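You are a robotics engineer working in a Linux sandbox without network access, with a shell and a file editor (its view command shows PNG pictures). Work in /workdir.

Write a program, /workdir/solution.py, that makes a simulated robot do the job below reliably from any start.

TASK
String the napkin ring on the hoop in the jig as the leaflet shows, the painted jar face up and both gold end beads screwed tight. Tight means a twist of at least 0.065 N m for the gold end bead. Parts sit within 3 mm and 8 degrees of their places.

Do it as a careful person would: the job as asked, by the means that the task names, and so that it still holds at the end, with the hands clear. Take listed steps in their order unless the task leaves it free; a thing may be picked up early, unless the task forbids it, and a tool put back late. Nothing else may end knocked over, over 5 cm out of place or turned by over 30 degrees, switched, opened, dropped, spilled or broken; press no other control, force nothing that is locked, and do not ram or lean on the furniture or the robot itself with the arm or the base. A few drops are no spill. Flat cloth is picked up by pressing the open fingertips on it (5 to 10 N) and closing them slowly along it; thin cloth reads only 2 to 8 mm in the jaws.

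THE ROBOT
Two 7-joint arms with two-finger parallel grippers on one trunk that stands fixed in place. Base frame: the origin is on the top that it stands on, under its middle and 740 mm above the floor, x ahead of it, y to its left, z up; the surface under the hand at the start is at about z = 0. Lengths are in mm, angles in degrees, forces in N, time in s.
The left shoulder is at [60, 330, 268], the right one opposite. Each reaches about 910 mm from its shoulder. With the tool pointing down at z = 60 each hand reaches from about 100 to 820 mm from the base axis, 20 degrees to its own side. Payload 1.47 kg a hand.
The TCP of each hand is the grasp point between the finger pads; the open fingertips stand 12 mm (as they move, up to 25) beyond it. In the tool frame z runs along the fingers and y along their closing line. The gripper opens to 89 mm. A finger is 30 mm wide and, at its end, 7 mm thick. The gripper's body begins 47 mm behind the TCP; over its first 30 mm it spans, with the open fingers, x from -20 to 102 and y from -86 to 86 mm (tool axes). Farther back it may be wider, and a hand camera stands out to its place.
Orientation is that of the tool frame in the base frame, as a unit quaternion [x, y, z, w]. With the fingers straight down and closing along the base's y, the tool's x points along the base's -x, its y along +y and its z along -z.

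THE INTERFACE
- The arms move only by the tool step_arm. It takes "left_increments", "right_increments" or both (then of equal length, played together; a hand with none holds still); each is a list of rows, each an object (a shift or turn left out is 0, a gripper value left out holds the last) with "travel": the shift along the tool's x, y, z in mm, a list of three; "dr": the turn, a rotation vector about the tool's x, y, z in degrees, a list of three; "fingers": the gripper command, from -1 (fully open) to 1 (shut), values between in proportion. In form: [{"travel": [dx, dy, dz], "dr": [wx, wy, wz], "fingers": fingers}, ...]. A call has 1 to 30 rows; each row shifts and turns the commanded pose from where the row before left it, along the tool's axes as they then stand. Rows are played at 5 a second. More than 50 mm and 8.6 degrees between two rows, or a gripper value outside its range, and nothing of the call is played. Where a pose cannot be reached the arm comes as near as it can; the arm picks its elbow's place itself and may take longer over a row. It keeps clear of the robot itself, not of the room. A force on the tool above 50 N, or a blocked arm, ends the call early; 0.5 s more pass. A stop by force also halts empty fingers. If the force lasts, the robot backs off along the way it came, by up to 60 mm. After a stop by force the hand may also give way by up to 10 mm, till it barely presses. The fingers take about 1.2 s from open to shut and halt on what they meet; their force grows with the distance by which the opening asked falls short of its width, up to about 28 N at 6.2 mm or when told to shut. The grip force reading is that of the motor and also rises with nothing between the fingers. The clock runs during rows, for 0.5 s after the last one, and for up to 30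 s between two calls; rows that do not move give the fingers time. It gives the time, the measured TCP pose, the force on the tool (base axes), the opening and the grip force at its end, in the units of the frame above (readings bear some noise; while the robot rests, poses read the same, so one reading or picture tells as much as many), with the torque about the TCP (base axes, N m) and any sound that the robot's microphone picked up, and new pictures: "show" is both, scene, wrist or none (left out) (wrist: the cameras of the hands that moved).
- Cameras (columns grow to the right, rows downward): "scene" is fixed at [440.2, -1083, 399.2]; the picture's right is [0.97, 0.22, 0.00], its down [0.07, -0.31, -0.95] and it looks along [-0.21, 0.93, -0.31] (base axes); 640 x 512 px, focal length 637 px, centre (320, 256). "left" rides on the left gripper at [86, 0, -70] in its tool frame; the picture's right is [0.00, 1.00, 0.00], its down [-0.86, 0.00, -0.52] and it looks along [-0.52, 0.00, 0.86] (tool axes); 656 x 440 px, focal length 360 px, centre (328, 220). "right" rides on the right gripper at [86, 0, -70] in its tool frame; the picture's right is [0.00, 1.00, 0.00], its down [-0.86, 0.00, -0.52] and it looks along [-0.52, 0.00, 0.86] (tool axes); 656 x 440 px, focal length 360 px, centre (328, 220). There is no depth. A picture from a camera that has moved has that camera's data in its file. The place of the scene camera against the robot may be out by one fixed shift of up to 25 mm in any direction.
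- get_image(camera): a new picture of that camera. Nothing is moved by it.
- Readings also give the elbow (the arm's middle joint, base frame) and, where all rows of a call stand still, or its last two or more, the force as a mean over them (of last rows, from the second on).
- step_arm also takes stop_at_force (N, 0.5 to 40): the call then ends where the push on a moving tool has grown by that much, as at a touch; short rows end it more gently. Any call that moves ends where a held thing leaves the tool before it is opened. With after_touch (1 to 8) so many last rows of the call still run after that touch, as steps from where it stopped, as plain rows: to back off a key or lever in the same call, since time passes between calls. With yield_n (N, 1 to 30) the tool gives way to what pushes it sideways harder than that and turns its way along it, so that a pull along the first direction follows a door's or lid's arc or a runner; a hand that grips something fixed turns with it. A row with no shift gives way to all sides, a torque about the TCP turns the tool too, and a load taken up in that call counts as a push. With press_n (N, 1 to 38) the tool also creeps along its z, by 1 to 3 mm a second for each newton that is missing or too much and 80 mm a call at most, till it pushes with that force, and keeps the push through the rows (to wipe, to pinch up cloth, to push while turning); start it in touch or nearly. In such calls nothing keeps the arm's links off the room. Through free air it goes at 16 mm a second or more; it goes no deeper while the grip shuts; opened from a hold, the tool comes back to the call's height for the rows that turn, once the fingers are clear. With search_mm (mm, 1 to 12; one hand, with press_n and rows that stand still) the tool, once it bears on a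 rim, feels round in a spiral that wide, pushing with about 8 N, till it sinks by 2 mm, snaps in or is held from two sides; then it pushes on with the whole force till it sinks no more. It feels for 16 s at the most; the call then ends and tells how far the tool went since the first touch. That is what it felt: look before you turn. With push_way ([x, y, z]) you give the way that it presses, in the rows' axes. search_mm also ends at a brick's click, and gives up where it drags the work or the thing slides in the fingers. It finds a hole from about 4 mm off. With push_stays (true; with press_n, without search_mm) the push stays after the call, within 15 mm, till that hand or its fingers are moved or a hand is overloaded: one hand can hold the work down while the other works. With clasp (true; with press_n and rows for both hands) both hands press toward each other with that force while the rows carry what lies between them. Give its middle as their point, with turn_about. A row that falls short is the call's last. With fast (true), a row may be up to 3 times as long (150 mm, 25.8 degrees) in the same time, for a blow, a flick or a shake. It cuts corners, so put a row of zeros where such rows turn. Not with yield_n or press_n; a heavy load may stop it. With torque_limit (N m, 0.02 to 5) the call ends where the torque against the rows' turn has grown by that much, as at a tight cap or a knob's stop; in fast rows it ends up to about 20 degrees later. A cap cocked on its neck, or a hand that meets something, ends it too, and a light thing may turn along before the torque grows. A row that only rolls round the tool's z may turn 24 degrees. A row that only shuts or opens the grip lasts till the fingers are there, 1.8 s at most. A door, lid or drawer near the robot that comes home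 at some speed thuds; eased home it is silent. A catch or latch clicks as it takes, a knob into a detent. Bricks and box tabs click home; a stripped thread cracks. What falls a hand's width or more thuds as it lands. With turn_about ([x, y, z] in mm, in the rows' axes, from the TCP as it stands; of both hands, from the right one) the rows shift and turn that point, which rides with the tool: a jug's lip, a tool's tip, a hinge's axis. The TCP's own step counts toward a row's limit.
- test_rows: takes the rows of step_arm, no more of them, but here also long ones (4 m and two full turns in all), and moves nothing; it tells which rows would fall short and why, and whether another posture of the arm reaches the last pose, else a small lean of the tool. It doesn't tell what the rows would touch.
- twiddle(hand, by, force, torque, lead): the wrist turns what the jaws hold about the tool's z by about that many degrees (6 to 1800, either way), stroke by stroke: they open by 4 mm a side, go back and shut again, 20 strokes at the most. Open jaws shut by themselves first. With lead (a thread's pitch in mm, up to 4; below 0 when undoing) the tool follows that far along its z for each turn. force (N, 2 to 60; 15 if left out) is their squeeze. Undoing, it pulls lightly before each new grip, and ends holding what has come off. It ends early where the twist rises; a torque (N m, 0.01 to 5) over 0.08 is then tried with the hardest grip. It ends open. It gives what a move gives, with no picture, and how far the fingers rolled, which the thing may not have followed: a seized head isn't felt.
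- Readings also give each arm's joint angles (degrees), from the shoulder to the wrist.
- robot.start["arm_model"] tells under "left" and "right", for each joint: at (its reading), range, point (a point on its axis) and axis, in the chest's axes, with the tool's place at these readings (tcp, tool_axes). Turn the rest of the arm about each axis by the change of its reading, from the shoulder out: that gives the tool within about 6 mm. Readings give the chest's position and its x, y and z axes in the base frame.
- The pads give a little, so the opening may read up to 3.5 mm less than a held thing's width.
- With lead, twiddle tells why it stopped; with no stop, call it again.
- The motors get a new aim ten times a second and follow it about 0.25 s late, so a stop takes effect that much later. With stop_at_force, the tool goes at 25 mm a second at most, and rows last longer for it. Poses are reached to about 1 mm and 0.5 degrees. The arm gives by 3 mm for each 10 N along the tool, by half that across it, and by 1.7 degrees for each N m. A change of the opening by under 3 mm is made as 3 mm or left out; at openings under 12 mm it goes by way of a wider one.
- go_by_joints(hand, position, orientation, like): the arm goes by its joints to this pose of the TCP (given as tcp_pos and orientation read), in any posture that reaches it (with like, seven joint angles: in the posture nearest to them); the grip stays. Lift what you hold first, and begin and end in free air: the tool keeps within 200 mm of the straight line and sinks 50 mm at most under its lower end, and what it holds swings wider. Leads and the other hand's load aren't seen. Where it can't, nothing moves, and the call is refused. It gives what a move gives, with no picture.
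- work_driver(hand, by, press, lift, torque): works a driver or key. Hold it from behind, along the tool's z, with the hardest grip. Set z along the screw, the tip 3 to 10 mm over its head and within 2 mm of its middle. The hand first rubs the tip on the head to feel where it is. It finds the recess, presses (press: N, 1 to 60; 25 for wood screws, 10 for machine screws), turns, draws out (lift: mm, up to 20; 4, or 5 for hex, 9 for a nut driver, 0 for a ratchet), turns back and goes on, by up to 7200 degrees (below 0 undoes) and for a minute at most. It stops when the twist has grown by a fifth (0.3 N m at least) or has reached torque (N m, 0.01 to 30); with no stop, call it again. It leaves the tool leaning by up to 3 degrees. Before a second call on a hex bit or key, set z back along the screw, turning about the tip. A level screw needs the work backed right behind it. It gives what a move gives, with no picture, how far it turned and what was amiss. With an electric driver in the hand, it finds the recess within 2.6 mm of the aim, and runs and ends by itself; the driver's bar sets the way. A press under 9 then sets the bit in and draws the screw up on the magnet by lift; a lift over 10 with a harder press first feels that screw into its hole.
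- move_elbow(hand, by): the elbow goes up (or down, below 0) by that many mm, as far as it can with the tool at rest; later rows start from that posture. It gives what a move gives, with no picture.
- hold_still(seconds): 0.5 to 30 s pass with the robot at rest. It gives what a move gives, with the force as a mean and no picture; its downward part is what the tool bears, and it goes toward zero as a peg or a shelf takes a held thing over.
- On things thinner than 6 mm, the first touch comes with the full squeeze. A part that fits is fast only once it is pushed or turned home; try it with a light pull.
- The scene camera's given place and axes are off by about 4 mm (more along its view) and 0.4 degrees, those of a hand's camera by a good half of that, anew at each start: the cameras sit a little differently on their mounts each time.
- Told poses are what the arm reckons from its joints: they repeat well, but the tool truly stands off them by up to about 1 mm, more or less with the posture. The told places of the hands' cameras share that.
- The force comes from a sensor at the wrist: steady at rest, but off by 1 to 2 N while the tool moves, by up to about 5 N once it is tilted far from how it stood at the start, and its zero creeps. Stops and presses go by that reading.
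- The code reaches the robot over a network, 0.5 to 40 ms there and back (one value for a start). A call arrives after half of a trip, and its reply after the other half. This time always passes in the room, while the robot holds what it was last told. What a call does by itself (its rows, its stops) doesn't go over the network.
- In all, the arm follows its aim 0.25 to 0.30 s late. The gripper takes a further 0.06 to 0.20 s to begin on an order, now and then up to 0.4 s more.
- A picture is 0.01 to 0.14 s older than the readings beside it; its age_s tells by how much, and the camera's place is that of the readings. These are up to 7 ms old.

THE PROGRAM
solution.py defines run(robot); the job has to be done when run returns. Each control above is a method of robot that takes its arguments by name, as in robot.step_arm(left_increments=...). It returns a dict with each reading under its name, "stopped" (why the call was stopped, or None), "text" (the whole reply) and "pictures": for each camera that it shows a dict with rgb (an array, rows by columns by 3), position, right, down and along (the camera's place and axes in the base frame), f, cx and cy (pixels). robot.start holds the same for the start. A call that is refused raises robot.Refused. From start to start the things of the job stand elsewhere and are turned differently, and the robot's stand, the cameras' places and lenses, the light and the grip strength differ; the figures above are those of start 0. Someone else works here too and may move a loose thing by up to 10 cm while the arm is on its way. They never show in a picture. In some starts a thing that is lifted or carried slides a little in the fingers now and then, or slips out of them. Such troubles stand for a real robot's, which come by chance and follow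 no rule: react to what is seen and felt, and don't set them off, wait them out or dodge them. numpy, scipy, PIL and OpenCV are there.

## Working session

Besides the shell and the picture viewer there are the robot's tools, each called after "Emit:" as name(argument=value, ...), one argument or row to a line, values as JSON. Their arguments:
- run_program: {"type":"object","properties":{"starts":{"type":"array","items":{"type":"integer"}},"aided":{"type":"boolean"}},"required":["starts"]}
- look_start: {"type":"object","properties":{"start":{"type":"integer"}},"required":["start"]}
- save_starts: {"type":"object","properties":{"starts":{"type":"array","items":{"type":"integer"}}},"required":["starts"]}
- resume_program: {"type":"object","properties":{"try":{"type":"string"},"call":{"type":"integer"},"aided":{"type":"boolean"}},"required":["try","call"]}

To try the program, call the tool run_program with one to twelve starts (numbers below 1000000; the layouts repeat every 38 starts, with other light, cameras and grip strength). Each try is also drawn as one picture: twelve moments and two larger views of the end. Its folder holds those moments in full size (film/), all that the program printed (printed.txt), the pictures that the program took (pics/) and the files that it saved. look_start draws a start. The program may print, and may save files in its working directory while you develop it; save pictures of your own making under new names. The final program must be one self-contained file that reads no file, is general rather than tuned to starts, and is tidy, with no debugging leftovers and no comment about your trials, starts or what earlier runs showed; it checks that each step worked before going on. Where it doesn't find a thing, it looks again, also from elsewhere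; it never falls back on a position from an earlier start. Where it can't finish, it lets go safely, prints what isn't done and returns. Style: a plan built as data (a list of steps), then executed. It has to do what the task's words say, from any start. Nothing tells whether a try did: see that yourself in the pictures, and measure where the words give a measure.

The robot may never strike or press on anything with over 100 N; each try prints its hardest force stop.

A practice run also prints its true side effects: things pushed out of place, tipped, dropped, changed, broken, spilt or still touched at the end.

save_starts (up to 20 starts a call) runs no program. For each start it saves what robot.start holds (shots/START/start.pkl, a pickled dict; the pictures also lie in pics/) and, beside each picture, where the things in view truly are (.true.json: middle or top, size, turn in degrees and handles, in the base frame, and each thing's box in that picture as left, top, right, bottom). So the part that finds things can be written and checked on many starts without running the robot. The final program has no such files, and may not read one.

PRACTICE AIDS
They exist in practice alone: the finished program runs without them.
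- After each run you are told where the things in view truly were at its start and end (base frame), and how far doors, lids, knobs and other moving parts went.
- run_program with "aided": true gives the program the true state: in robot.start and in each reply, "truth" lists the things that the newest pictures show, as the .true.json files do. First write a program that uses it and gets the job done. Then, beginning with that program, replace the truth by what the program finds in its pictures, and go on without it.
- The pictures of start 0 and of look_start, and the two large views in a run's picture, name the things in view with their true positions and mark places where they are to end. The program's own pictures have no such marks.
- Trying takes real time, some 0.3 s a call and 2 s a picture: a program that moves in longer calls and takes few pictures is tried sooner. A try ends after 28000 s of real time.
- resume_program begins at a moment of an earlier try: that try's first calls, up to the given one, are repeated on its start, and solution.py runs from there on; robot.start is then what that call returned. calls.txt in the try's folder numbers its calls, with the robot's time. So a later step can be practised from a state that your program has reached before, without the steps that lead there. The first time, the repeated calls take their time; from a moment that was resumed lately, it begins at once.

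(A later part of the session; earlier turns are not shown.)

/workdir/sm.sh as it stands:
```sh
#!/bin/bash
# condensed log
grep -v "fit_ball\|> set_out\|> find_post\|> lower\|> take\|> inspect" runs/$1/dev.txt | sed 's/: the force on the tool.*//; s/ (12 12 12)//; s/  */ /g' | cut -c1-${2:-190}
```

View /workdir/runs/020_start14/film.png

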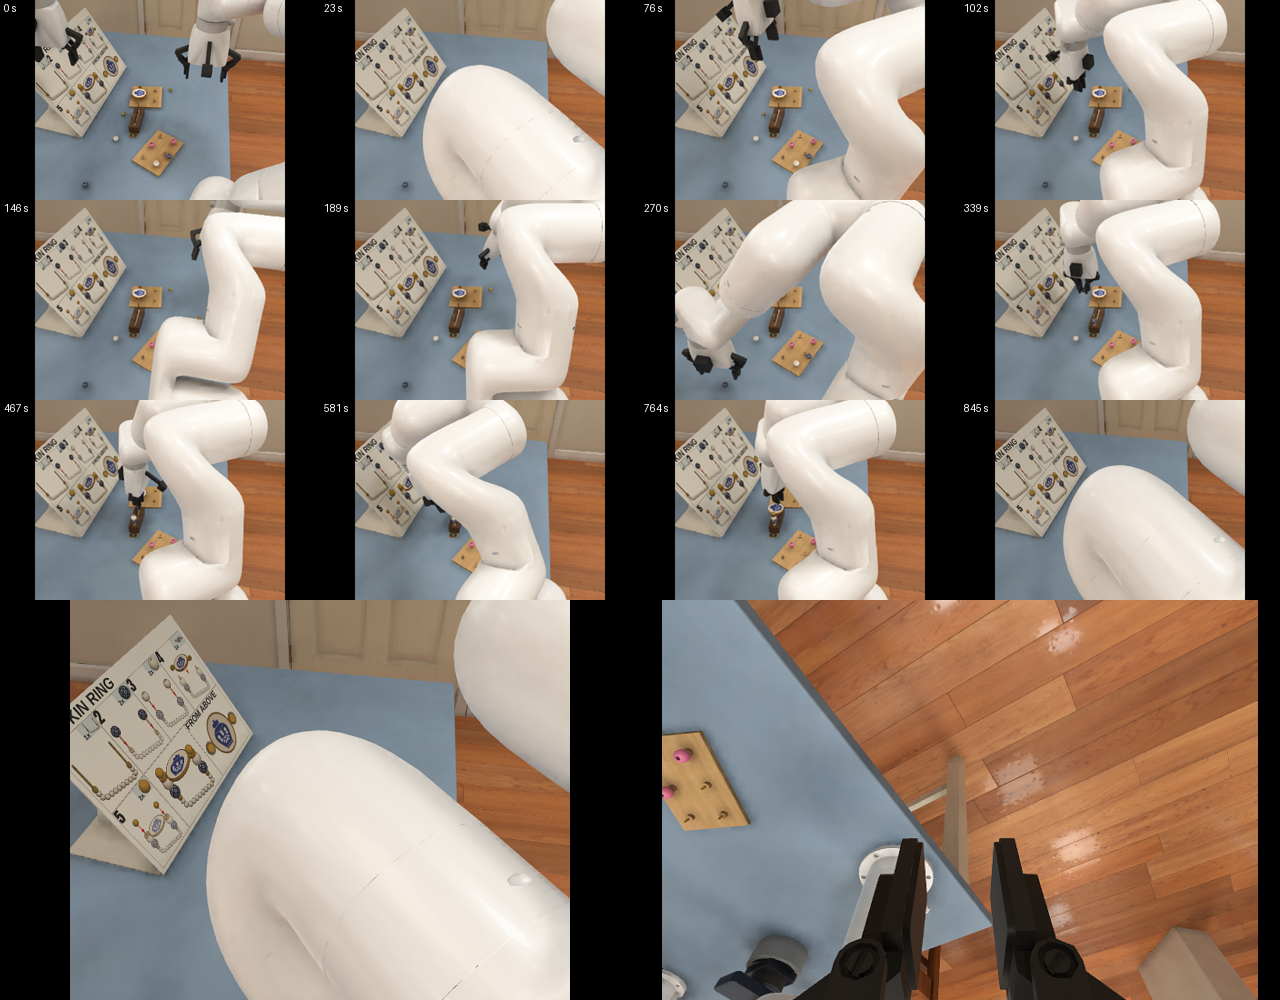

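```bash
cd /workdir; ./sm.sh 020_start0 230 | grep -v "swing\|find_hole" | sed -n '1,/thread white 0/p' | cut -c1-210; echo ......;  ./sm.sh 020_start0 330 | grep -v "swing\|find_hole" | sed -n '/thread gold 1/,$p' | head -40
```

```text
 0 #0 > get_ready 
 8 #3 > survey 
 30 #28 < survey -> None medallion[ 435. -408. 24.] yaw 114.0 | blue[184. 22. 7.] | blue[ 206. -228. 7.] | blue[ 214. -214. 22.] | blue[544. 146. 7.] | blue[580. 100. 7.] | white[ 432. -196. 7.] | white[ 50. -9
 46 #30 = spot_ball (v12) gold [ 382. -302. 7.] -> ([ 383.8 -301.6 7.5] 1.77) 
 49 #32 = spot_ball (v12 v13) gold [ 382. -302. 7.] -> ([ 383.3 -301.4 7. ] 1.75) 
 75 #48 < inspect -> True gold[ 383.4 -301.6 5.4] tilt 0 az -180 TRUE gold end [383, -301, 6] y-138 t0
 81 #51 = spot_ball (v20) gold [ 496. -490. 7.] -> ([ 496.4 -491.7 7.5] 1.74) 
 86 #54 = spot_ball (v20 v21) gold [ 496. -490. 7.] -> ([ 496.6 -491.3 7.7] 1.67) 
 91 #57 < inspect -> True gold[ 496.8 -491.6 6.4] tilt 92 az -47 TRUE gold end [496, -490, 7] y-141 t90
 100 #61 = spot_ball (v23) gold [ 496.79 -491.57 6.4 ] (6 6 0) -> ([ 497.49 -492.27 6.4 ] 1.71) 
 106 #63 = feel right [ 488.29 -482.17 27.11] -> True p[ 488.1 -482.6 27.1] F[0.2 0.1 0.4] Mz-0.010 w25.2 stopped in row 12 (right hand)
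 111 #66 < take -> None p[ 485.7 -480. 85.1] F[0.1 0.1 0. ] Mz-0.010 w12.9 at[-11.22 0. 22.87]
 111 #66 > put_down 
 122 #70 = feel right [ 561.17 -567.29 17.36] -> True p[ 561.1 -567.4 24.5] F[ 0.1 0.1 -0.4] Mz0.040 w12.9 stopped in row 14 (right hand)
 132 #76 = spot_ball (v24) gold [ 570. -552. 5.4] -> ([ 569.7 -552.3 11.5] 1.82) 
 138 #79 = spot_ball (v24 v25) gold [ 570. -552. 5.4] -> ([ 568.7 -554. 7.4] 1.77) 
 161 #95 < inspect -> True gold[ 568.5 -554.5 5.4] tilt 0 az -180 yaw 60.0 TRUE gold end [569, -553, 6] y173 t0
 161 #95 < set_out -> (Hold(gold[ 383.4 -301.6 5.4] tilt 0 az -180 right y-180/l0 at[ 0. 0. 21.7] then 0.0 direct) Hold(gold[ 568.5 -554.5 5.4] tilt 0 az -180 yaw 60.0 right y-180/l0 at[ 0. 0. 21.7] then 0.0 di
 161 #95 > thread blue 0
 168 #99 = spot_ball (v32) blue [184. 22. 7.] -> ([185.3 23. 5.6] 1.54) 
 172 #102 = spot_ball (v32 v33) blue [184. 22. 7.] -> ([186.6 23.4 9.3] 1.57) 
 172 #102 < inspect -> True blue[186.6 23.5 8. ] tilt 0 az -180 TRUE blue bead [186, 23, 8] y86 t0
 172 #102 < set_out -> (Hold(blue[186.6 23.5 8. ] tilt 0 az -180 right y-135/l0 at[ 0. 0. 19.1] then 0.0 direct)) 
 177 #105 = spot_ball (v34) blue [186.56 23.48 8. ] (6 6 0) -> ([185.56 22.48 8. ] 1.45) 
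 182 #107 = feel right [185.16 21.87 27.15] -> False p[184.8 22.1 28.1] F[-0.1 0.1 0.1] Mz-0.020 w30.3 
 186 #109 < take -> None p[184.7 22.2 85.6] F[-0.2 0.1 -0.1] Mz-0.020 w17.0 at[ 0.16 0. 20.1 ]
 191 #114 = spot_post (v35 v36) [ 333.49 -235.01 81. ] 64 -> ([ 332.94 -233.11 81. ] 0.53) 
 191 #114 < find_post -> [ 332.94 -233.11 81. ] 
 192 #116 = spot_ball (v37) blue [ 0.16 0. 20.1 ] (8 0 0) -> ([ 1.46 0. 20.1 ] 1.09) 
 207 #119 = feel right [ 332.18 -232.8 62.9 ] -> True p[ 331.7 -233.1 65.8] F[0.1 0.4 0.8] Mz-0.010 w17.0 stopped in row 30 (right hand)
 210 #121 > threaded blue 0
 219 #127 = spot_ball (v38 v39) blue [ 332.94 -233.11 45.8 ] (4 4 6) -> ([ 334.04 -233.61 46.2 ] 2.20) 
 219 #127 < threaded -> True TRUE blue bead [334, -233, 46] y20 t0 TRUE brass hoo [308, -209, 46] y-45 t0
 219 #127 > thread blue 1
 227 #130 = spot_ball (v40) blue [ 206. -228. 7.] -> ([ 206.7 -226.7 12.3] 1.27) 
 235 #134 = spot_ball (v40 v41) blue [ 206. -228. 7.] -> ([ 209.7 -227. 9. ] 1.20) 
 235 #134 < inspect -> True blue[ 209.5 -227.6 8. ] tilt 0 az -180 TRUE blue bead [209, -228, 8] y-172 t0
 235 #134 < set_out -> (Hold(blue[ 209.5 -227.6 8. ] tilt 0 az -180 left y-30/l0 at[ 0. 0. 19.1] then 0.0 direct)) 
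 240 #136 !! take no clear way for the arm
 240 #136 !! thread no clear way for the arm
 240 #136 > threaded blue 1
 254 #143 = spot_ball (v42 v43) blue [ 284.51 -184.99 45.8 ] (4 4 6) -> ([ 287.41 -187.69 39.8 ] 0.46) 
 254 #143 < threaded -> False TRUE brass hoo [308, -209, 46] y-45 t0 TRUE brass hoo [308, -209, 46] y-45 t0
 254 #143 > thread blue 1
 254 #143 < set_out -> (Hold(blue[ 209.5 -227.6 8. ] tilt 0 az -180 left y-30/l0 at[ 0. 0. 19.1] then 0.0 direct)) 
 260 #147 = spot_ball (v44) blue [ 209.46 -227.61 8. ] (6 6 0) -> ([ 209.76 -228.31 8. ] 1.38) 
 265 #149 = feel left [ 209.69 -228.17 27.14] -> False p[ 210. -228. 26.8] F[-0.7 0.7 -0.2] Mz0.000 w30.0 
 269 #151 < take -> None p[ 209.2 -228.3 85.1] F[-0.7 0.8 -0.2] Mz0.000 w17.0 at[ 0.13 -0. 18.8 ]
 269 #152 !! find_post the arm can't go there (it found no way there; nothing moved)
 269 #152 !! thread the arm can't go there (it found no way there; nothing moved)
 269 #152 > put_down 
 276 #155 = feel left [264.13 114. 19.8 ] -> True p[264.1 113.8 26.5] F[-0.6 1. 0.6] Mz0.010 w17.0 stopped in row 14 (left hand)
 280 #157 > threaded blue 1
 291 #164 = spot_ball (v45 v46) blue [ 284.51 -184.99 45.8 ] (4 4 6) -> ([ 287.21 -186.89 45.1 ] 0.42) 
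 291 #164 < threaded -> False TRUE brass hoo [308, -209, 46] y-45 t0 TRUE brass hoo [308, -209, 46] y-45 t0
 291 #164 > thread blue 1
 295 #167 = spot_ball (v47) blue [264. 114. 8.] -> ([263. 113.7 8.4] 1.41) 
 299 #170 = spot_ball (v47 v48) blue [264. 114. 8.] -> ([263. 113.4 9. ] 1.56) 
 299 #170 < inspect -> True blue[263.5 113.7 8. ] tilt 0 az -180 yaw 180.0 TRUE blue bead [263, 114, 8] y-143 t0
 299 #170 < set_out -> (Hold(blue[263.5 113.7 8. ] tilt 0 az -180 yaw 180.0 left y-180/l0 at[ 0. 0. 19.1] then 0.0 direct)) 
 306 #174 = spot_ball (v49) blue [263.52 113.67 8. ] (6 6 0) -> ([262.52 113.67 8. ] 1.48) 
 311 #176 = feel left [262.45 113.8 27.14] -> False p[262.5 113.8 27.2] F[-0.3 0.8 0.1] Mz0.000 w30.7 
 315 #178 < take -> None p[262.4 113.9 85. ] F[-0.6 1.5 -0.3] Mz-0.010 w17.0 at[ 0.05 -0. 19.1 ]
 319 #183 = spot_post (v50 v51) [ 284.51 -184.99 81. ] 64 -> ([ 282.26 -184.34 81. ] 0.75) 
 319 #183 < find_post -> [ 282.26 -184.34 81. ] 
 320 #185 = spot_ball (v52) blue [ 0.05 -0. 19.1 ] (8 0 0) -> ([ 0.05 0. 19.1 ] 0.90) 
 336 #189 = feel left [ 282.15 -184.28 61.9 ] -> True p[ 282.4 -184.6 65.3] F[-0.5 0.7 1.1] Mz0.000 w17.0 stopped in row 3 (left hand)
 339 #191 > threaded blue 1
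 350 #198 = spot_ball (v53 v54) blue [ 282.26 -184.34 45.8 ] (4 4 6) -> ([ 282.76 -184.84 46.8 ] 2.30) 
 350 #198 < threaded -> True TRUE blue bead [284, -185, 46] y177 t0 TRUE brass hoo [308, -209, 46] y-45 t0
 350 #198 > thread white 0
......
 694 #375 > thread gold 1
 694 #375 < set_out -> (Hold(gold[ 383.4 -301.6 5.4] tilt 0 az -180 right y-180/l0 at[ 0. 0. 21.7] then 0.0 direct)) 
 697 #378 = spot_ball (v89) gold [ 383.38 -301.65 5.4 ] (6 6 0) -> ([ 382.68 -301.65 5.4 ] 1.78) 
 703 #380 = feel right [ 382.84 -301.73 27.1 ] -> False p[ 382.4 -301.7 27.3] F[-0.2 -0.2 -0.2] Mz-0.010 w24.8 
 706 #382 < take -> None p[ 382.9 -301.3 85.3] F[ 0. 0.2 -0.2] Mz-0.010 w14.1 at[ 0.44 0. 21.9 ]
 713 #388 = fit_medallion (v90 v91) [ 308.59 -208.49 74.4 0. 0. 135.9 ] (2 2 2 4 2 2) .. -> ([ 308.5 -207.54 75.46 0.56 0.26 135.48] 0.75) TRUE jar medal [308, -208, 73] y-45 t0
 713 #388 < find_post -> [ 283.54 -183. 81. ] 
 714 #390 = spot_ball (v92) gold [ 0.44 0. 21.9 ] (8 0 0) -> ([ 0.44 0. 21.9 ] 0.96) 
 719 #392 = feel right [ 283.12 -183.16 101. ] -> True p[ 283.1 -183.4 103.9] F[ 0.1 -0.5 0.2] Mz-0.010 w14.1 stopped in row 12 (right hand)
 726 #395 > threaded gold 1
 735 #400 = spot_ball (v93 v94) gold [ 283.54 -183. 82.1 ] (4 4 6) -> ([ 284.84 -186.2 79.5 ] 1.04) 
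 735 #400 < threaded -> False TRUE gold end [283, -184, 83] y121 t0 TRUE brass hoo [308, -209, 46] y-45 t0
 735 #400 > thread gold 1
 741 #403 = spot_ball (v95) gold [ 188. -146. 7.] -> ([ 189.3 -147.3 9.1] 0.67) 
 747 #406 = spot_ball (v95 v96) gold [ 188. -146. 7.] -> ([ 188.3 -148. 9. ] 0.57) 
 747 #406 < inspect -> False gold[ 188. -146. 7.] TRUE pink bead [190, -121, 22] y-45 t0
 754 #409 = spot_ball (v97) gold [ 386. -290. 22.] -> ([ 380.7 -293.7 23.1] 0.11) 
 754 #409 < inspect -> False gold[ 386. -290. 22.] TRUE blue bead [333, -233, 46] y21 t0
 755 #411 = spot_ball (v98) gold [ 462. -392. 7.] -> ([ 462. -396. 6.3] 0.42) 
 755 #411 < inspect -> False gold[ 462. -392. 7.] TRUE medallion [412, -420, 10] y-65 t0
 755 #411 !! set_out no gold part is to be seen
 755 #411 !! thread no gold part is to be seen
 755 #411 > threaded gold 1
 765 #416 = spot_ball (v99 v100) gold [ 283.54 -183. 82.1 ] (4 4 6) -> ([ 285.94 -184.9 79.4 ] 1.04) 
 765 #416 < threaded -> False TRUE gold end [283, -184, 83] y121 t0 TRUE brass hoo [308, -209, 46] y-45 t0
 765 #416 > thread gold 1
 765 #416 > survey 
 789 #441 < survey -> None blue[ -6. 272. 7.] | blue[584. 104. 22.] | white[ 834. -426. 7.] | white[ 826. -410. 22.] | white[ 844. -438. 7.] | white[ 434. -338. 22.] | white[ 818. -396. 22.] | pink[ 188. -122. 22.] | pink[190. -50. 22.] | gold[ 190. -146. 7.] | gold[ 262. -152. 15.] | gold[226. -84. 15.] | gold[156. -14. 22.] ji
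 806 #443 = spot_ball (v113) gold [ 190. -146. 7.] -> ([ 191.3 -150. 6.3] 0.64) 
 810 #446 = spot_ball (v113 v114) gold [ 190. -146. 7.] -> ([ 189. -150. 3.7] 0.76) 
 814 #449 = spot_ball (v113 v114 v115) gold [ 190. -146. 7.] -> ([ 189.6 -150.3 3.4] 0.59) 
 814 #449 < inspect -> False gold[ 190. -146. 7.] TRUE pink bead [182, -125, 22] y-46 t0
 819 #452 = spot_ball (v116) gold [ 262. -152. 15.] -> ([ 266. -158.4 17.5] 0.94) 
 825 #457 = spot_ball (v116 v117) gold [ 262. -152. 15.] -> ([ 265.4 -158.9 1.8] 0.95) 
 830 #460 = spot_ball (v116 v117 v118) gold [ 262. -152. 15.] -> ([ 265.7 -158.3 3.4] 0.95) 
 834 #463 = spot_ball (v116 v117 v118 v119) gold [ 262. -152. 15.] -> ([ 264.4 -158.4 3.3] 0.91) 
 834 #463 < inspect -> False gold[ 262. -152. 15.] TRUE blue bead [283, -185, 46] y177 t0
 836 #465 = spot_ball (v120) gold [226. -84. 15.] -> ([218.7 -88.7 16.4] 0.41) 
 836 #465 < inspect -> False gold[226. -84. 15.] TRUE pink bead [182, -53, 22] y-25 t0
 840 #468 = spot_ball (v121) gold [156. -14. 22.] -> ([150.3 -16.6 18.3] 0.65) 
```

```bash
cd /workdir; ls; wc -l src/*; cat mk.sh
```

```text
crop.py
dv.py
grip.py
kin0.py
ld.py
ld2.py
lg.py
lib0.py
mast.py
mk.sh
mont.py
pics
runs
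shots
sm.sh
solution.py
src
start0
t_ball.py
t_cal.py
t_cal2.py
t_col.py
t_cov.py
t_dim.py
t_find.py
t_hole.py
t_leaf.py
t_med.py
t_old.py
t_old2.py
t_ortho.py
t_plan.py
t_stat.py
tab.py
v
   15 src/a_head.py
  231 src/b_geom.py
  159 src/c1_view.py
  155 src/c2_find.py
  132 src/c3_close.py
    3 src/c_stub.py
  207 src/d_arm.py
  233 src/e_bench.py
  218 src/f_hands.py
  217 src/g_job.py
   64 src/k_test.py
   15 src/x1.py
   19 src/x2.py
   60 src/x_lib.py
   89 src/z_dev.py
   21 src/z_survey.py
 1838 total
#!/bin/bash
cd /workdir/src; cat a_head.py b_geom.py c1_view.py c2_find.py c3_close.py d_arm.py e_bench.py f_hands.py g_job.py "$@" > ../solution.py
```

```bash
cd /workdir; cat src/a_head.py src/b_geom.py src/c1_view.py
```

```text
"""Strings the napkin ring on the hoop in its jig: on each post a blue bead, a white bead,
then the jar medallion over both, then a gold end bead screwed tight on each.

Lengths are in mm, angles in degrees, forces in N, all in the robot's base frame.
"""
import copy
import itertools
from contextlib import suppress
from dataclasses import dataclass

import cv2
import numpy as np
from scipy import ndimage
from scipy.spatial.transform import Rotation


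# ---------------------------------------------------------------- geometry

UP = np.array([0.0, 0.0, 1.0])


class Trouble(Exception):
    """A move or a check has failed."""


def turn(axis, degrees):
    """Rotation matrix, or a stack of them, about the x, y or z axis."""
    a = np.radians(np.asarray(degrees, float))
    i, j = {"x": (1, 2), "y": (2, 0), "z": (0, 1)}[axis]
    R = np.tile(np.eye(3), a.shape + (1, 1))
    R[..., i, i] = R[..., j, j] = np.cos(a)
    R[..., j, i] = np.sin(a)
    R[..., i, j] = -np.sin(a)
    return R


def tool_axes(yaw, lean=0.0):
    """Fingers down, the camera looking toward yaw; a positive lean lifts the camera."""
    return turn("z", yaw) @ turn("y", lean) @ np.diag([-1.0, 1.0, -1.0])


def norm(v):
    return np.linalg.norm(v, axis=-1)


def unit(v):
    return v / np.maximum(norm(v), 1e-9)[..., None]


def wrap(degrees, period=360.0):
    return (degrees + period / 2) % period - period / 2


def heading(v):
    return np.degrees(np.arctan2(v[1], v[0]))


def angle(a, b):
    return np.degrees(np.arccos(np.clip(np.sum(unit(a) * unit(b), -1), -1, 1)))


def grid(*axes):
    """All points of a grid, one a row."""
    return np.stack(np.meshgrid(*axes, indexing="ij"), -1).reshape(-1, len(axes)).astype(float)


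def ring(count):
    """Unit vectors round the z axis."""
    return turn("z", np.arange(count) * 360.0 / count)[:, :, 0]


def all_ways(count):
    """Unit vectors spread evenly over the sphere."""
    z = 1 - (2 * np.arange(count) + 1) / count
    return turn("z", np.arange(count) * 137.508)[:, :, 0] * np.sqrt(1 - z * z)[:, None] + np.outer(z, UP)


@dataclass
class Frame:
    """Where a thing stands: a point of it and its turn about the vertical."""
    at: np.ndarray
    yaw: float

    def place(self, local):
        return self.at + np.asarray(local, float) @ turn("z", self.yaw).T

    def local(self, points):
        return (np.asarray(points, float) - self.at) @ turn("z", self.yaw)


# ---------------------------------------------------------------- the arm's build

UPPER_ARM = np.array([52.5, 0.0, 293.0])
FOREARM = np.array([-77.5, 0.0, 342.5])
WRIST = np.array([-76.0, 0.0, 246.7])
OPEN = 88.8


def tip_reach(opening):
    """How far the fingertips stand beyond the TCP."""
    return float(np.interp(opening, [0, 13, 22, 31, 44, 55, 67, 78, OPEN],
                           [24.3, 25.3, 25.4, 24.9, 23.6, 21.9, 19.5, 16.4, 12.4]))


def hand_boxes(opening):
    """The gripper with its camera as boxes (low corner, high corner) in the tool frame."""
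    pad, tip = opening / 2, tip_reach(opening)
    boxes = [((-16, -pad - 46, -70), (16, pad + 46, tip - 56)),
             ((-24, -53, -100), (24, 53, -45)),
             ((-38, -50, -160), (38, 50, -80)),
             ((20, -16, -125), (104, 16, -50))]
    for thick, top, end in ((7, tip - 12, tip), (13.5, tip - 38, tip - 12), (30, tip - 58, tip - 38)):
        boxes += [((-15, pad, top), (15, pad + thick, end)), ((-15, -pad - thick, top), (15, -pad, end))]
    return np.array(boxes, float)


class Kinematics:
    """Forward and inverse kinematics of one arm."""

    def __init__(self, start, side):
        model = start["arm_model"][side]
        self.shoulder = np.add(model["point"][0], start["chest position"])
        sign = np.sign(model["axis"][0][2])
        self.signs = np.array([sign, 1, sign, 1, sign, 1, sign])
        self.range = np.array(model["range"], float)

    def forward(self, q):
        """TCP, tool axes, elbow and wrist for joint angles q (one set or many)."""
        q = np.asarray(q, float) * self.signs
        upper = turn("z", q[..., 0]) @ turn("y", q[..., 1]) @ turn("z", q[..., 2])
        fore = upper @ turn("y", q[..., 3])
        hand = fore @ turn("z", q[..., 4]) @ turn("y", q[..., 5])
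        elbow = self.shoulder + upper @ UPPER_ARM
        wrist = elbow + fore @ FOREARM
        return wrist + hand @ WRIST, hand @ turn("z", q[..., 6] + 180), elbow, wrist

    def inverse(self, p, R):
        """Postures that reach a pose, found in closed form for each of many last joint angles."""
        q7 = np.arange(-165.0, 166.0, 3.0)
        hand = R @ turn("z", -q7 - 180)
        span = p - hand @ WRIST - self.shoulder
        bend = (norm(span) ** 2 - norm(UPPER_ARM) ** 2 - norm(FOREARM) ** 2) / (2 * norm(UPPER_ARM) * norm(FOREARM))
        q7, hand, span, bend = (a[np.abs(bend) < 0.97] for a in (q7, hand, span, bend))
        q4 = np.degrees(np.arccos(bend)) + angle(UPPER_ARM, FOREARM)
        knee = turn("y", q4)
        line, side = unit(UPPER_ARM + knee @ FOREARM), np.broadcast_to([0.0, 1.0, 0.0], span.shape)
        rest = np.stack([line, np.cross(side, line), side], 1)
        fore = np.einsum("nij,nj->ni", rest, knee[:, :, 2])
        # The elbow swings round the shoulder-wrist line till the forearm is square to the wrist's hinge.
        line, hinge = unit(span), hand[:, :, 1]
        along = np.sum(line * hinge, 1)
        across = hinge - along[:, None] * line
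        swing = -fore[:, 0] * along / (fore[:, 1] * np.maximum(norm(across), 1e-9))
        found = []
        for way in (1, -1):
            aside = way * np.sqrt(np.clip(1 - swing ** 2, 0, 1))
            out = swing[:, None] * unit(across) + aside[:, None] * np.cross(line, unit(across))
            upper = np.stack([line, out, np.cross(line, out)], -1) @ rest
            W = np.swapaxes(upper @ knee, 1, 2) @ hand
            q = np.degrees([np.arctan2(upper[:, 1, 2], upper[:, 0, 2]), np.arccos(np.clip(upper[:, 2, 2], -1, 1)),
                            np.arctan2(upper[:, 2, 1], -upper[:, 2, 0]), np.radians(q4),
                            np.arctan2(-W[:, 0, 1], W[:, 1, 1]), np.arctan2(-W[:, 2, 0], W[:, 2, 2]),
                            np.radians(q7)]).T[np.abs(swing) <= 1]
            found += [q, wrap(q * [1, -1, 1, 1, 1, 1, 1] + [180, 0, 180, 0, 0, 0, 0])]
        q = np.vstack(found) * self.signs
        return q[self.slack(q).min(1) > 4]

    def slack(self, q):
        return np.minimum(q - self.range[:, 0], self.range[:, 1] - q)

    def strain(self, q):
        """How awkward postures are: elbow low, links twisted, joints near their ends."""
        _, _, elbow, wrist = self.forward(q)
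        line = unit(wrist - self.shoulder)
        out = elbow - self.shoulder
        out = unit(out - np.sum(out * line, -1)[..., None] * line)
        swing = angle(out, UP - line[..., 2:] * line)
        tight = np.clip(1 - self.slack(q) / [25, 25, 25, 18, 25, 25, 45], 0, 1)
        return (swing / 30) ** 2 + (q[..., 2] / 90) ** 2 + (q[..., 4] / 90) ** 2 + 3 * (tight ** 2).sum(-1)


# ---------------------------------------------------------------- what is in the way

def balls(points, radius):
    points = np.reshape(points, (-1, 3))
    return np.column_stack([points, np.full(len(points), float(radius))])


def block(low, high, radius):
    """Balls that line the inside of a box."""
    low, high = np.add(low, radius), np.subtract(high, radius)
    points = grid(*[np.linspace(a, b, int(np.ceil((b - a) / (1.2 * radius))) + 1) for a, b in zip(low, high)])
    return points[(np.isclose(points, low) | np.isclose(points, high)).any(1)]


def rod(a, b, radius):
    return balls(np.linspace(a, b, int(norm(np.subtract(b, a)) / radius) + 2), radius)


def trunk():
    """The camera mast between the arms, with its foot and bracket."""
    foot = np.vstack([ring(36) * 44 + z * UP for z in (6, 15, 25, 35)] + [ring(18) * 30 + z * UP for z in (50, 70)])
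    return np.vstack([balls(foot, 9), balls(block((-110, -27, 82), (82, 27, 98), 8), 13),
                      rod((0, 0, 98), (-150, 0, 700), 26)])


class Room:
    """Obstacles as balls (x, y, z, radius), by name, above a level that the hand keeps over."""

    def __init__(self):
        self.things = {"trunk": trunk()}
        self.level = 0.0

    def cloud(self, without=()):
        return np.vstack([points for name, points in self.things.items() if name not in without])


def hand_gap(cloud, p, R, boxes, level=0.0):
    """Least distances of the hand at a pose from the obstacles and from the level below."""
    middle, half = boxes.mean(1), (boxes[:, 1] - boxes[:, 0]) / 2
    height = (p[2] + middle @ R[2] - half @ np.abs(R[2])).min() - level
    local = (cloud[:, :3] - p) @ R
    near = (np.abs(local - [30, 0, -65]) < np.add([120, 135, 135], cloud[:, 3:])).all(1)
    outside = np.maximum(np.abs(local[near, None] - middle) - half, 0)
    gaps = np.sqrt(np.einsum("ijk,ijk->ij", outside, outside).min(1, initial=1e6)) - cloud[near, 3]
    return gaps.min(initial=40.0), height


def link_balls(kinematics, q):
    """Balls along the links, from the shoulder to the gripper's flange."""
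    p, R, elbow, wrist = kinematics.forward(q)
    return np.vstack([rod(kinematics.shoulder, elbow, 62), rod(elbow, wrist, 56),
                      rod(p - 250 * R[:, 2], p - 175 * R[:, 2], 48)])


def ball_gap(a, b):
    squares = (a[:, :3] ** 2).sum(1)[:, None] + (b[:, :3] ** 2).sum(1) - 2 * a[:, :3] @ b[:, :3].T
    return (np.sqrt(np.maximum(squares, 0)) - a[:, 3:] - b[:, 3]).min()



def in_sight(cloud, eye, point, margin):
    """Whether the line of sight to a point passes all obstacles by a margin, but for its last stretch."""
    way, length = unit(eye - point), norm(eye - point)
    along = np.clip((cloud[:, :3] - point) @ way, 14, length)
    return (norm(cloud[:, :3] - point - along[:, None] * way) - cloud[:, 3]).min() > margin

# ---------------------------------------------------------------- pictures

CAMERA_AT = np.array([86.0, 0.0, -70.0])
CAMERA_TILT = 31.27
CAMERA_AXES = np.array([[0.0, 1, 0], [-1, 0, 0], [0, 0, 1]]) @ turn("y", CAMERA_TILT)
TABLE_HUE = np.array([-0.14, 0.11])


def sample(image, uv):
    """An image's values at pixel places of any shape; NaN outside it."""
    rows = np.float32(uv - 0.5).reshape(-1, uv.shape[-2], 2)
    values = cv2.remap(image, rows, None, cv2.INTER_LINEAR, borderValue=(np.nan,) * 4)
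    return values.reshape(uv.shape[:-1] + image.shape[2:])


class View:
    """A picture with its camera. Its tones are brightness and two hues, as logarithms relative to the table."""

    def __init__(self, picture, at, axes, table=None):
        self.at, self.axes, self.f = at, axes, picture["f"]
        self.middle = np.array([picture["cx"], picture["cy"]])
        self.rgb = np.float32(picture["rgb"])
        r, g, b = np.log(self.rgb + 6).transpose(2, 0, 1)
        tones = np.dstack([0.3 * r + 0.55 * g + 0.15 * b, r - g, b - g])
        self.table = self.table_tone(tones, table)
        self.tones = np.float32(tones - self.table)

    @staticmethod
    def table_tone(tones, known):
        few = cv2.blur(tones, (5, 5))[::4, ::4].reshape(-1, 3)
        hue = TABLE_HUE if known is None else known[1:]
        for spread in (0.2, 0.12, 0.07) if known is None else (0.1, 0.06):
            like = few[(norm(few[:, 1:] - hue) < spread) & (few[:, 0] > 4.1)]
            if len(like) < 600:
                return np.r_[4.9, TABLE_HUE] if known is None else known
            hue = np.median(like[:, 1:], 0)
        return np.r_[np.percentile(like[:, 0], 60), hue]

    def project(self, points):
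        local = (points - self.at) @ self.axes.T
        depth = local[..., 2:]
        return np.where(depth > 20, self.middle + self.f * local[..., :2] / np.maximum(depth, 20), -1e4)

    def at_points(self, points, image=None):
        return sample(self.tones if image is None else image, self.project(points))

    def way_to(self, point):
        return unit(point - self.at)

    def within(self, p, R):
        """The same view, with its camera given in another frame."""
        view = copy.copy(self)
        view.at, view.axes = (self.at - p) @ R, self.axes @ R
        return view

    def facing(self, point):
        """Two unit vectors square to the line of sight to a point."""
        way = self.way_to(point)
        right = unit(np.cross(self.axes[1], way))
        return np.array([right, np.cross(way, right)])

    def hide(self, corners):
        """Blanks the convex body with these corners."""
        uv = self.project(corners)
        uv = np.int32(np.round(uv[uv[:, 0] > -1e4]))
        if len(uv):
            covered = cv2.fillConvexPoly(np.zeros(self.rgb.shape[:2], np.uint8), cv2.convexHull(uv), 1) > 0
            self.tones[covered] = self.rgb[covered] = np.nan


def find_edges(image, uv, normals, reach, rising=False):
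    """How far along each normal the nearest strong edge lies (pixels), and how strong it is."""
    steps = np.arange(-reach - 2, reach + 2.01, 0.25)
    profile = sample(image, uv[:, None] + steps[:, None] * normals[:, None]).reshape(len(uv), len(steps), -1)
    slope = ndimage.gaussian_filter1d(profile, 2.5, axis=1, order=1, truncate=3)[:, 7:-7] * 4
    slope = np.nan_to_num(slope[..., 0] if rising else norm(slope))
    steps, rows = steps[7:-7], np.arange(len(uv))
    peak = 1 + np.argmax((slope * np.exp(-0.4 * (steps / reach) ** 2))[:, 1:-1], 1)
    before, top, after = slope[rows, peak - 1], slope[rows, peak], slope[rows, peak + 1]
    shift = np.clip(0.5 * (before - after) / np.minimum(before - 2 * top + after, -1e-9), -2, 2)
    return steps[peak] + 0.25 * shift, np.where(np.isnan(profile).any((1, 2)), 0, top)


def fit_outline(outline, images, guess, spread, reaches, weak, rising=False):
    """Fits an outline to the edges in images. outline(x) gives, for each image, the pixel places of
    its points and of points a little further along it. Returns x and the share of points on an edge."""
    x, guess, spread = (np.array(a, float) for a in (guess, guess, spread))
    for reach in reaches:
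        targets, normals, weights = [], [], []
        for image, (uv, further) in zip(images, outline(x)):
            normal = unit(further - uv) @ [[0, -1], [1, 0]]
            offset, strength = find_edges(image, uv, normal, reach, rising)
            targets.append(uv + offset[:, None] * normal)
            normals.append(normal)
            weights.append(np.clip(strength / weak - 1, 0, 1))
        targets, normals, weights = map(np.concatenate, (targets, normals, weights))

        def misses(x):
            return np.sum((np.vstack([uv for uv, _ in outline(x)]) - targets) * normals, 1)

        miss = misses(x)
        slopes = np.column_stack([(misses(x + step) - miss) / step.sum() for step in np.diag(spread) * 0.01])
        change = np.zeros(len(x))
        for width in np.geomspace(reach, 0.15 * reach + 0.2, 8):
            weighted = slopes.T * weights / (1 + ((miss + slopes @ change) / width) ** 2) ** 2
            change = -np.linalg.solve(weighted @ slopes + np.diag(spread ** -2.0),
                                      weighted @ miss + (x - guess) / spread ** 2)
        x = x + change
    return x, np.mean((np.abs(misses(x)) < 0.9) & (weights > 0))


class Mount:
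    """How the camera truly sits on the hand, found from where the open fingers show in its pictures."""

    EDGES = np.array([[[15, -52.29, 2], [15, -52.22, 9.5]],
                      [[15, -50.5, 11.05], [15, -47, 11.05]],
                      [[11, -44.4, 10.7], [-10, -44.4, 10.6]],
                      [[-14.06, -44.4, 6], [-14.02, -44.4, -12]]], float)

    def __init__(self):
        self.at, self.axes, self.table, self.known = CAMERA_AT, CAMERA_AXES, None, False

    @staticmethod
    def placed(x):
        return CAMERA_AT + x[:3], CAMERA_AXES @ Rotation.from_rotvec(x[3:], degrees=True).as_matrix()

    def calibrate(self, pictures):
        edges = np.vstack([self.EDGES, self.EDGES[:, ::-1] * [1, -1, 1]])
        points = np.vstack([np.linspace(a, b, 12) for a, b in edges])
        further = points + np.repeat(unit(edges[:, 1] - edges[:, 0]), 12, 0)
        camera = View(pictures[0], CAMERA_AT, CAMERA_AXES)

        def outline(x):
            camera.at, camera.axes = self.placed(x)
            return [(camera.project(points), camera.project(further))] * len(pictures)

        images = [np.float32(picture["rgb"]).mean(2) for picture in pictures]
        darkest = ndimage.gaussian_filter(np.minimum(np.mean(images, 0), 90), 1.5)
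        spread = np.array([3, 3, 3, 0.05, 0.05, 0.2])
        shifts = grid(*[np.arange(-6, 6.1, 1.0)] * 3)
        scores = []
        for shift in shifts:
            uv, ahead = outline(np.r_[shift, 0, 0, 0])[0]
            out = 2.5 * unit(ahead - uv) @ [[0, -1], [1, 0]]
            scores.append(np.nansum(sample(darkest, uv + out) - sample(darkest, uv - out)))
        guess = np.r_[shifts[np.argmax(scores)], 0, 0, 0]
        x, share = fit_outline(outline, images, guess, spread, (4, 2, 1.5), 4.0, rising=True)
        self.at, self.axes = self.placed(x)
        self.known = share > 0.6
        return self.known

    def view(self, picture, p, R, opening):
        view = View(picture, p + R @ self.at, self.axes @ R.T, self.table)
        self.table = view.table
        for low, high in hand_boxes(opening)[4:]:
            view.hide(p + grid(*zip(low - 0.4, high + 0.4)) @ R.T)
        return view
```

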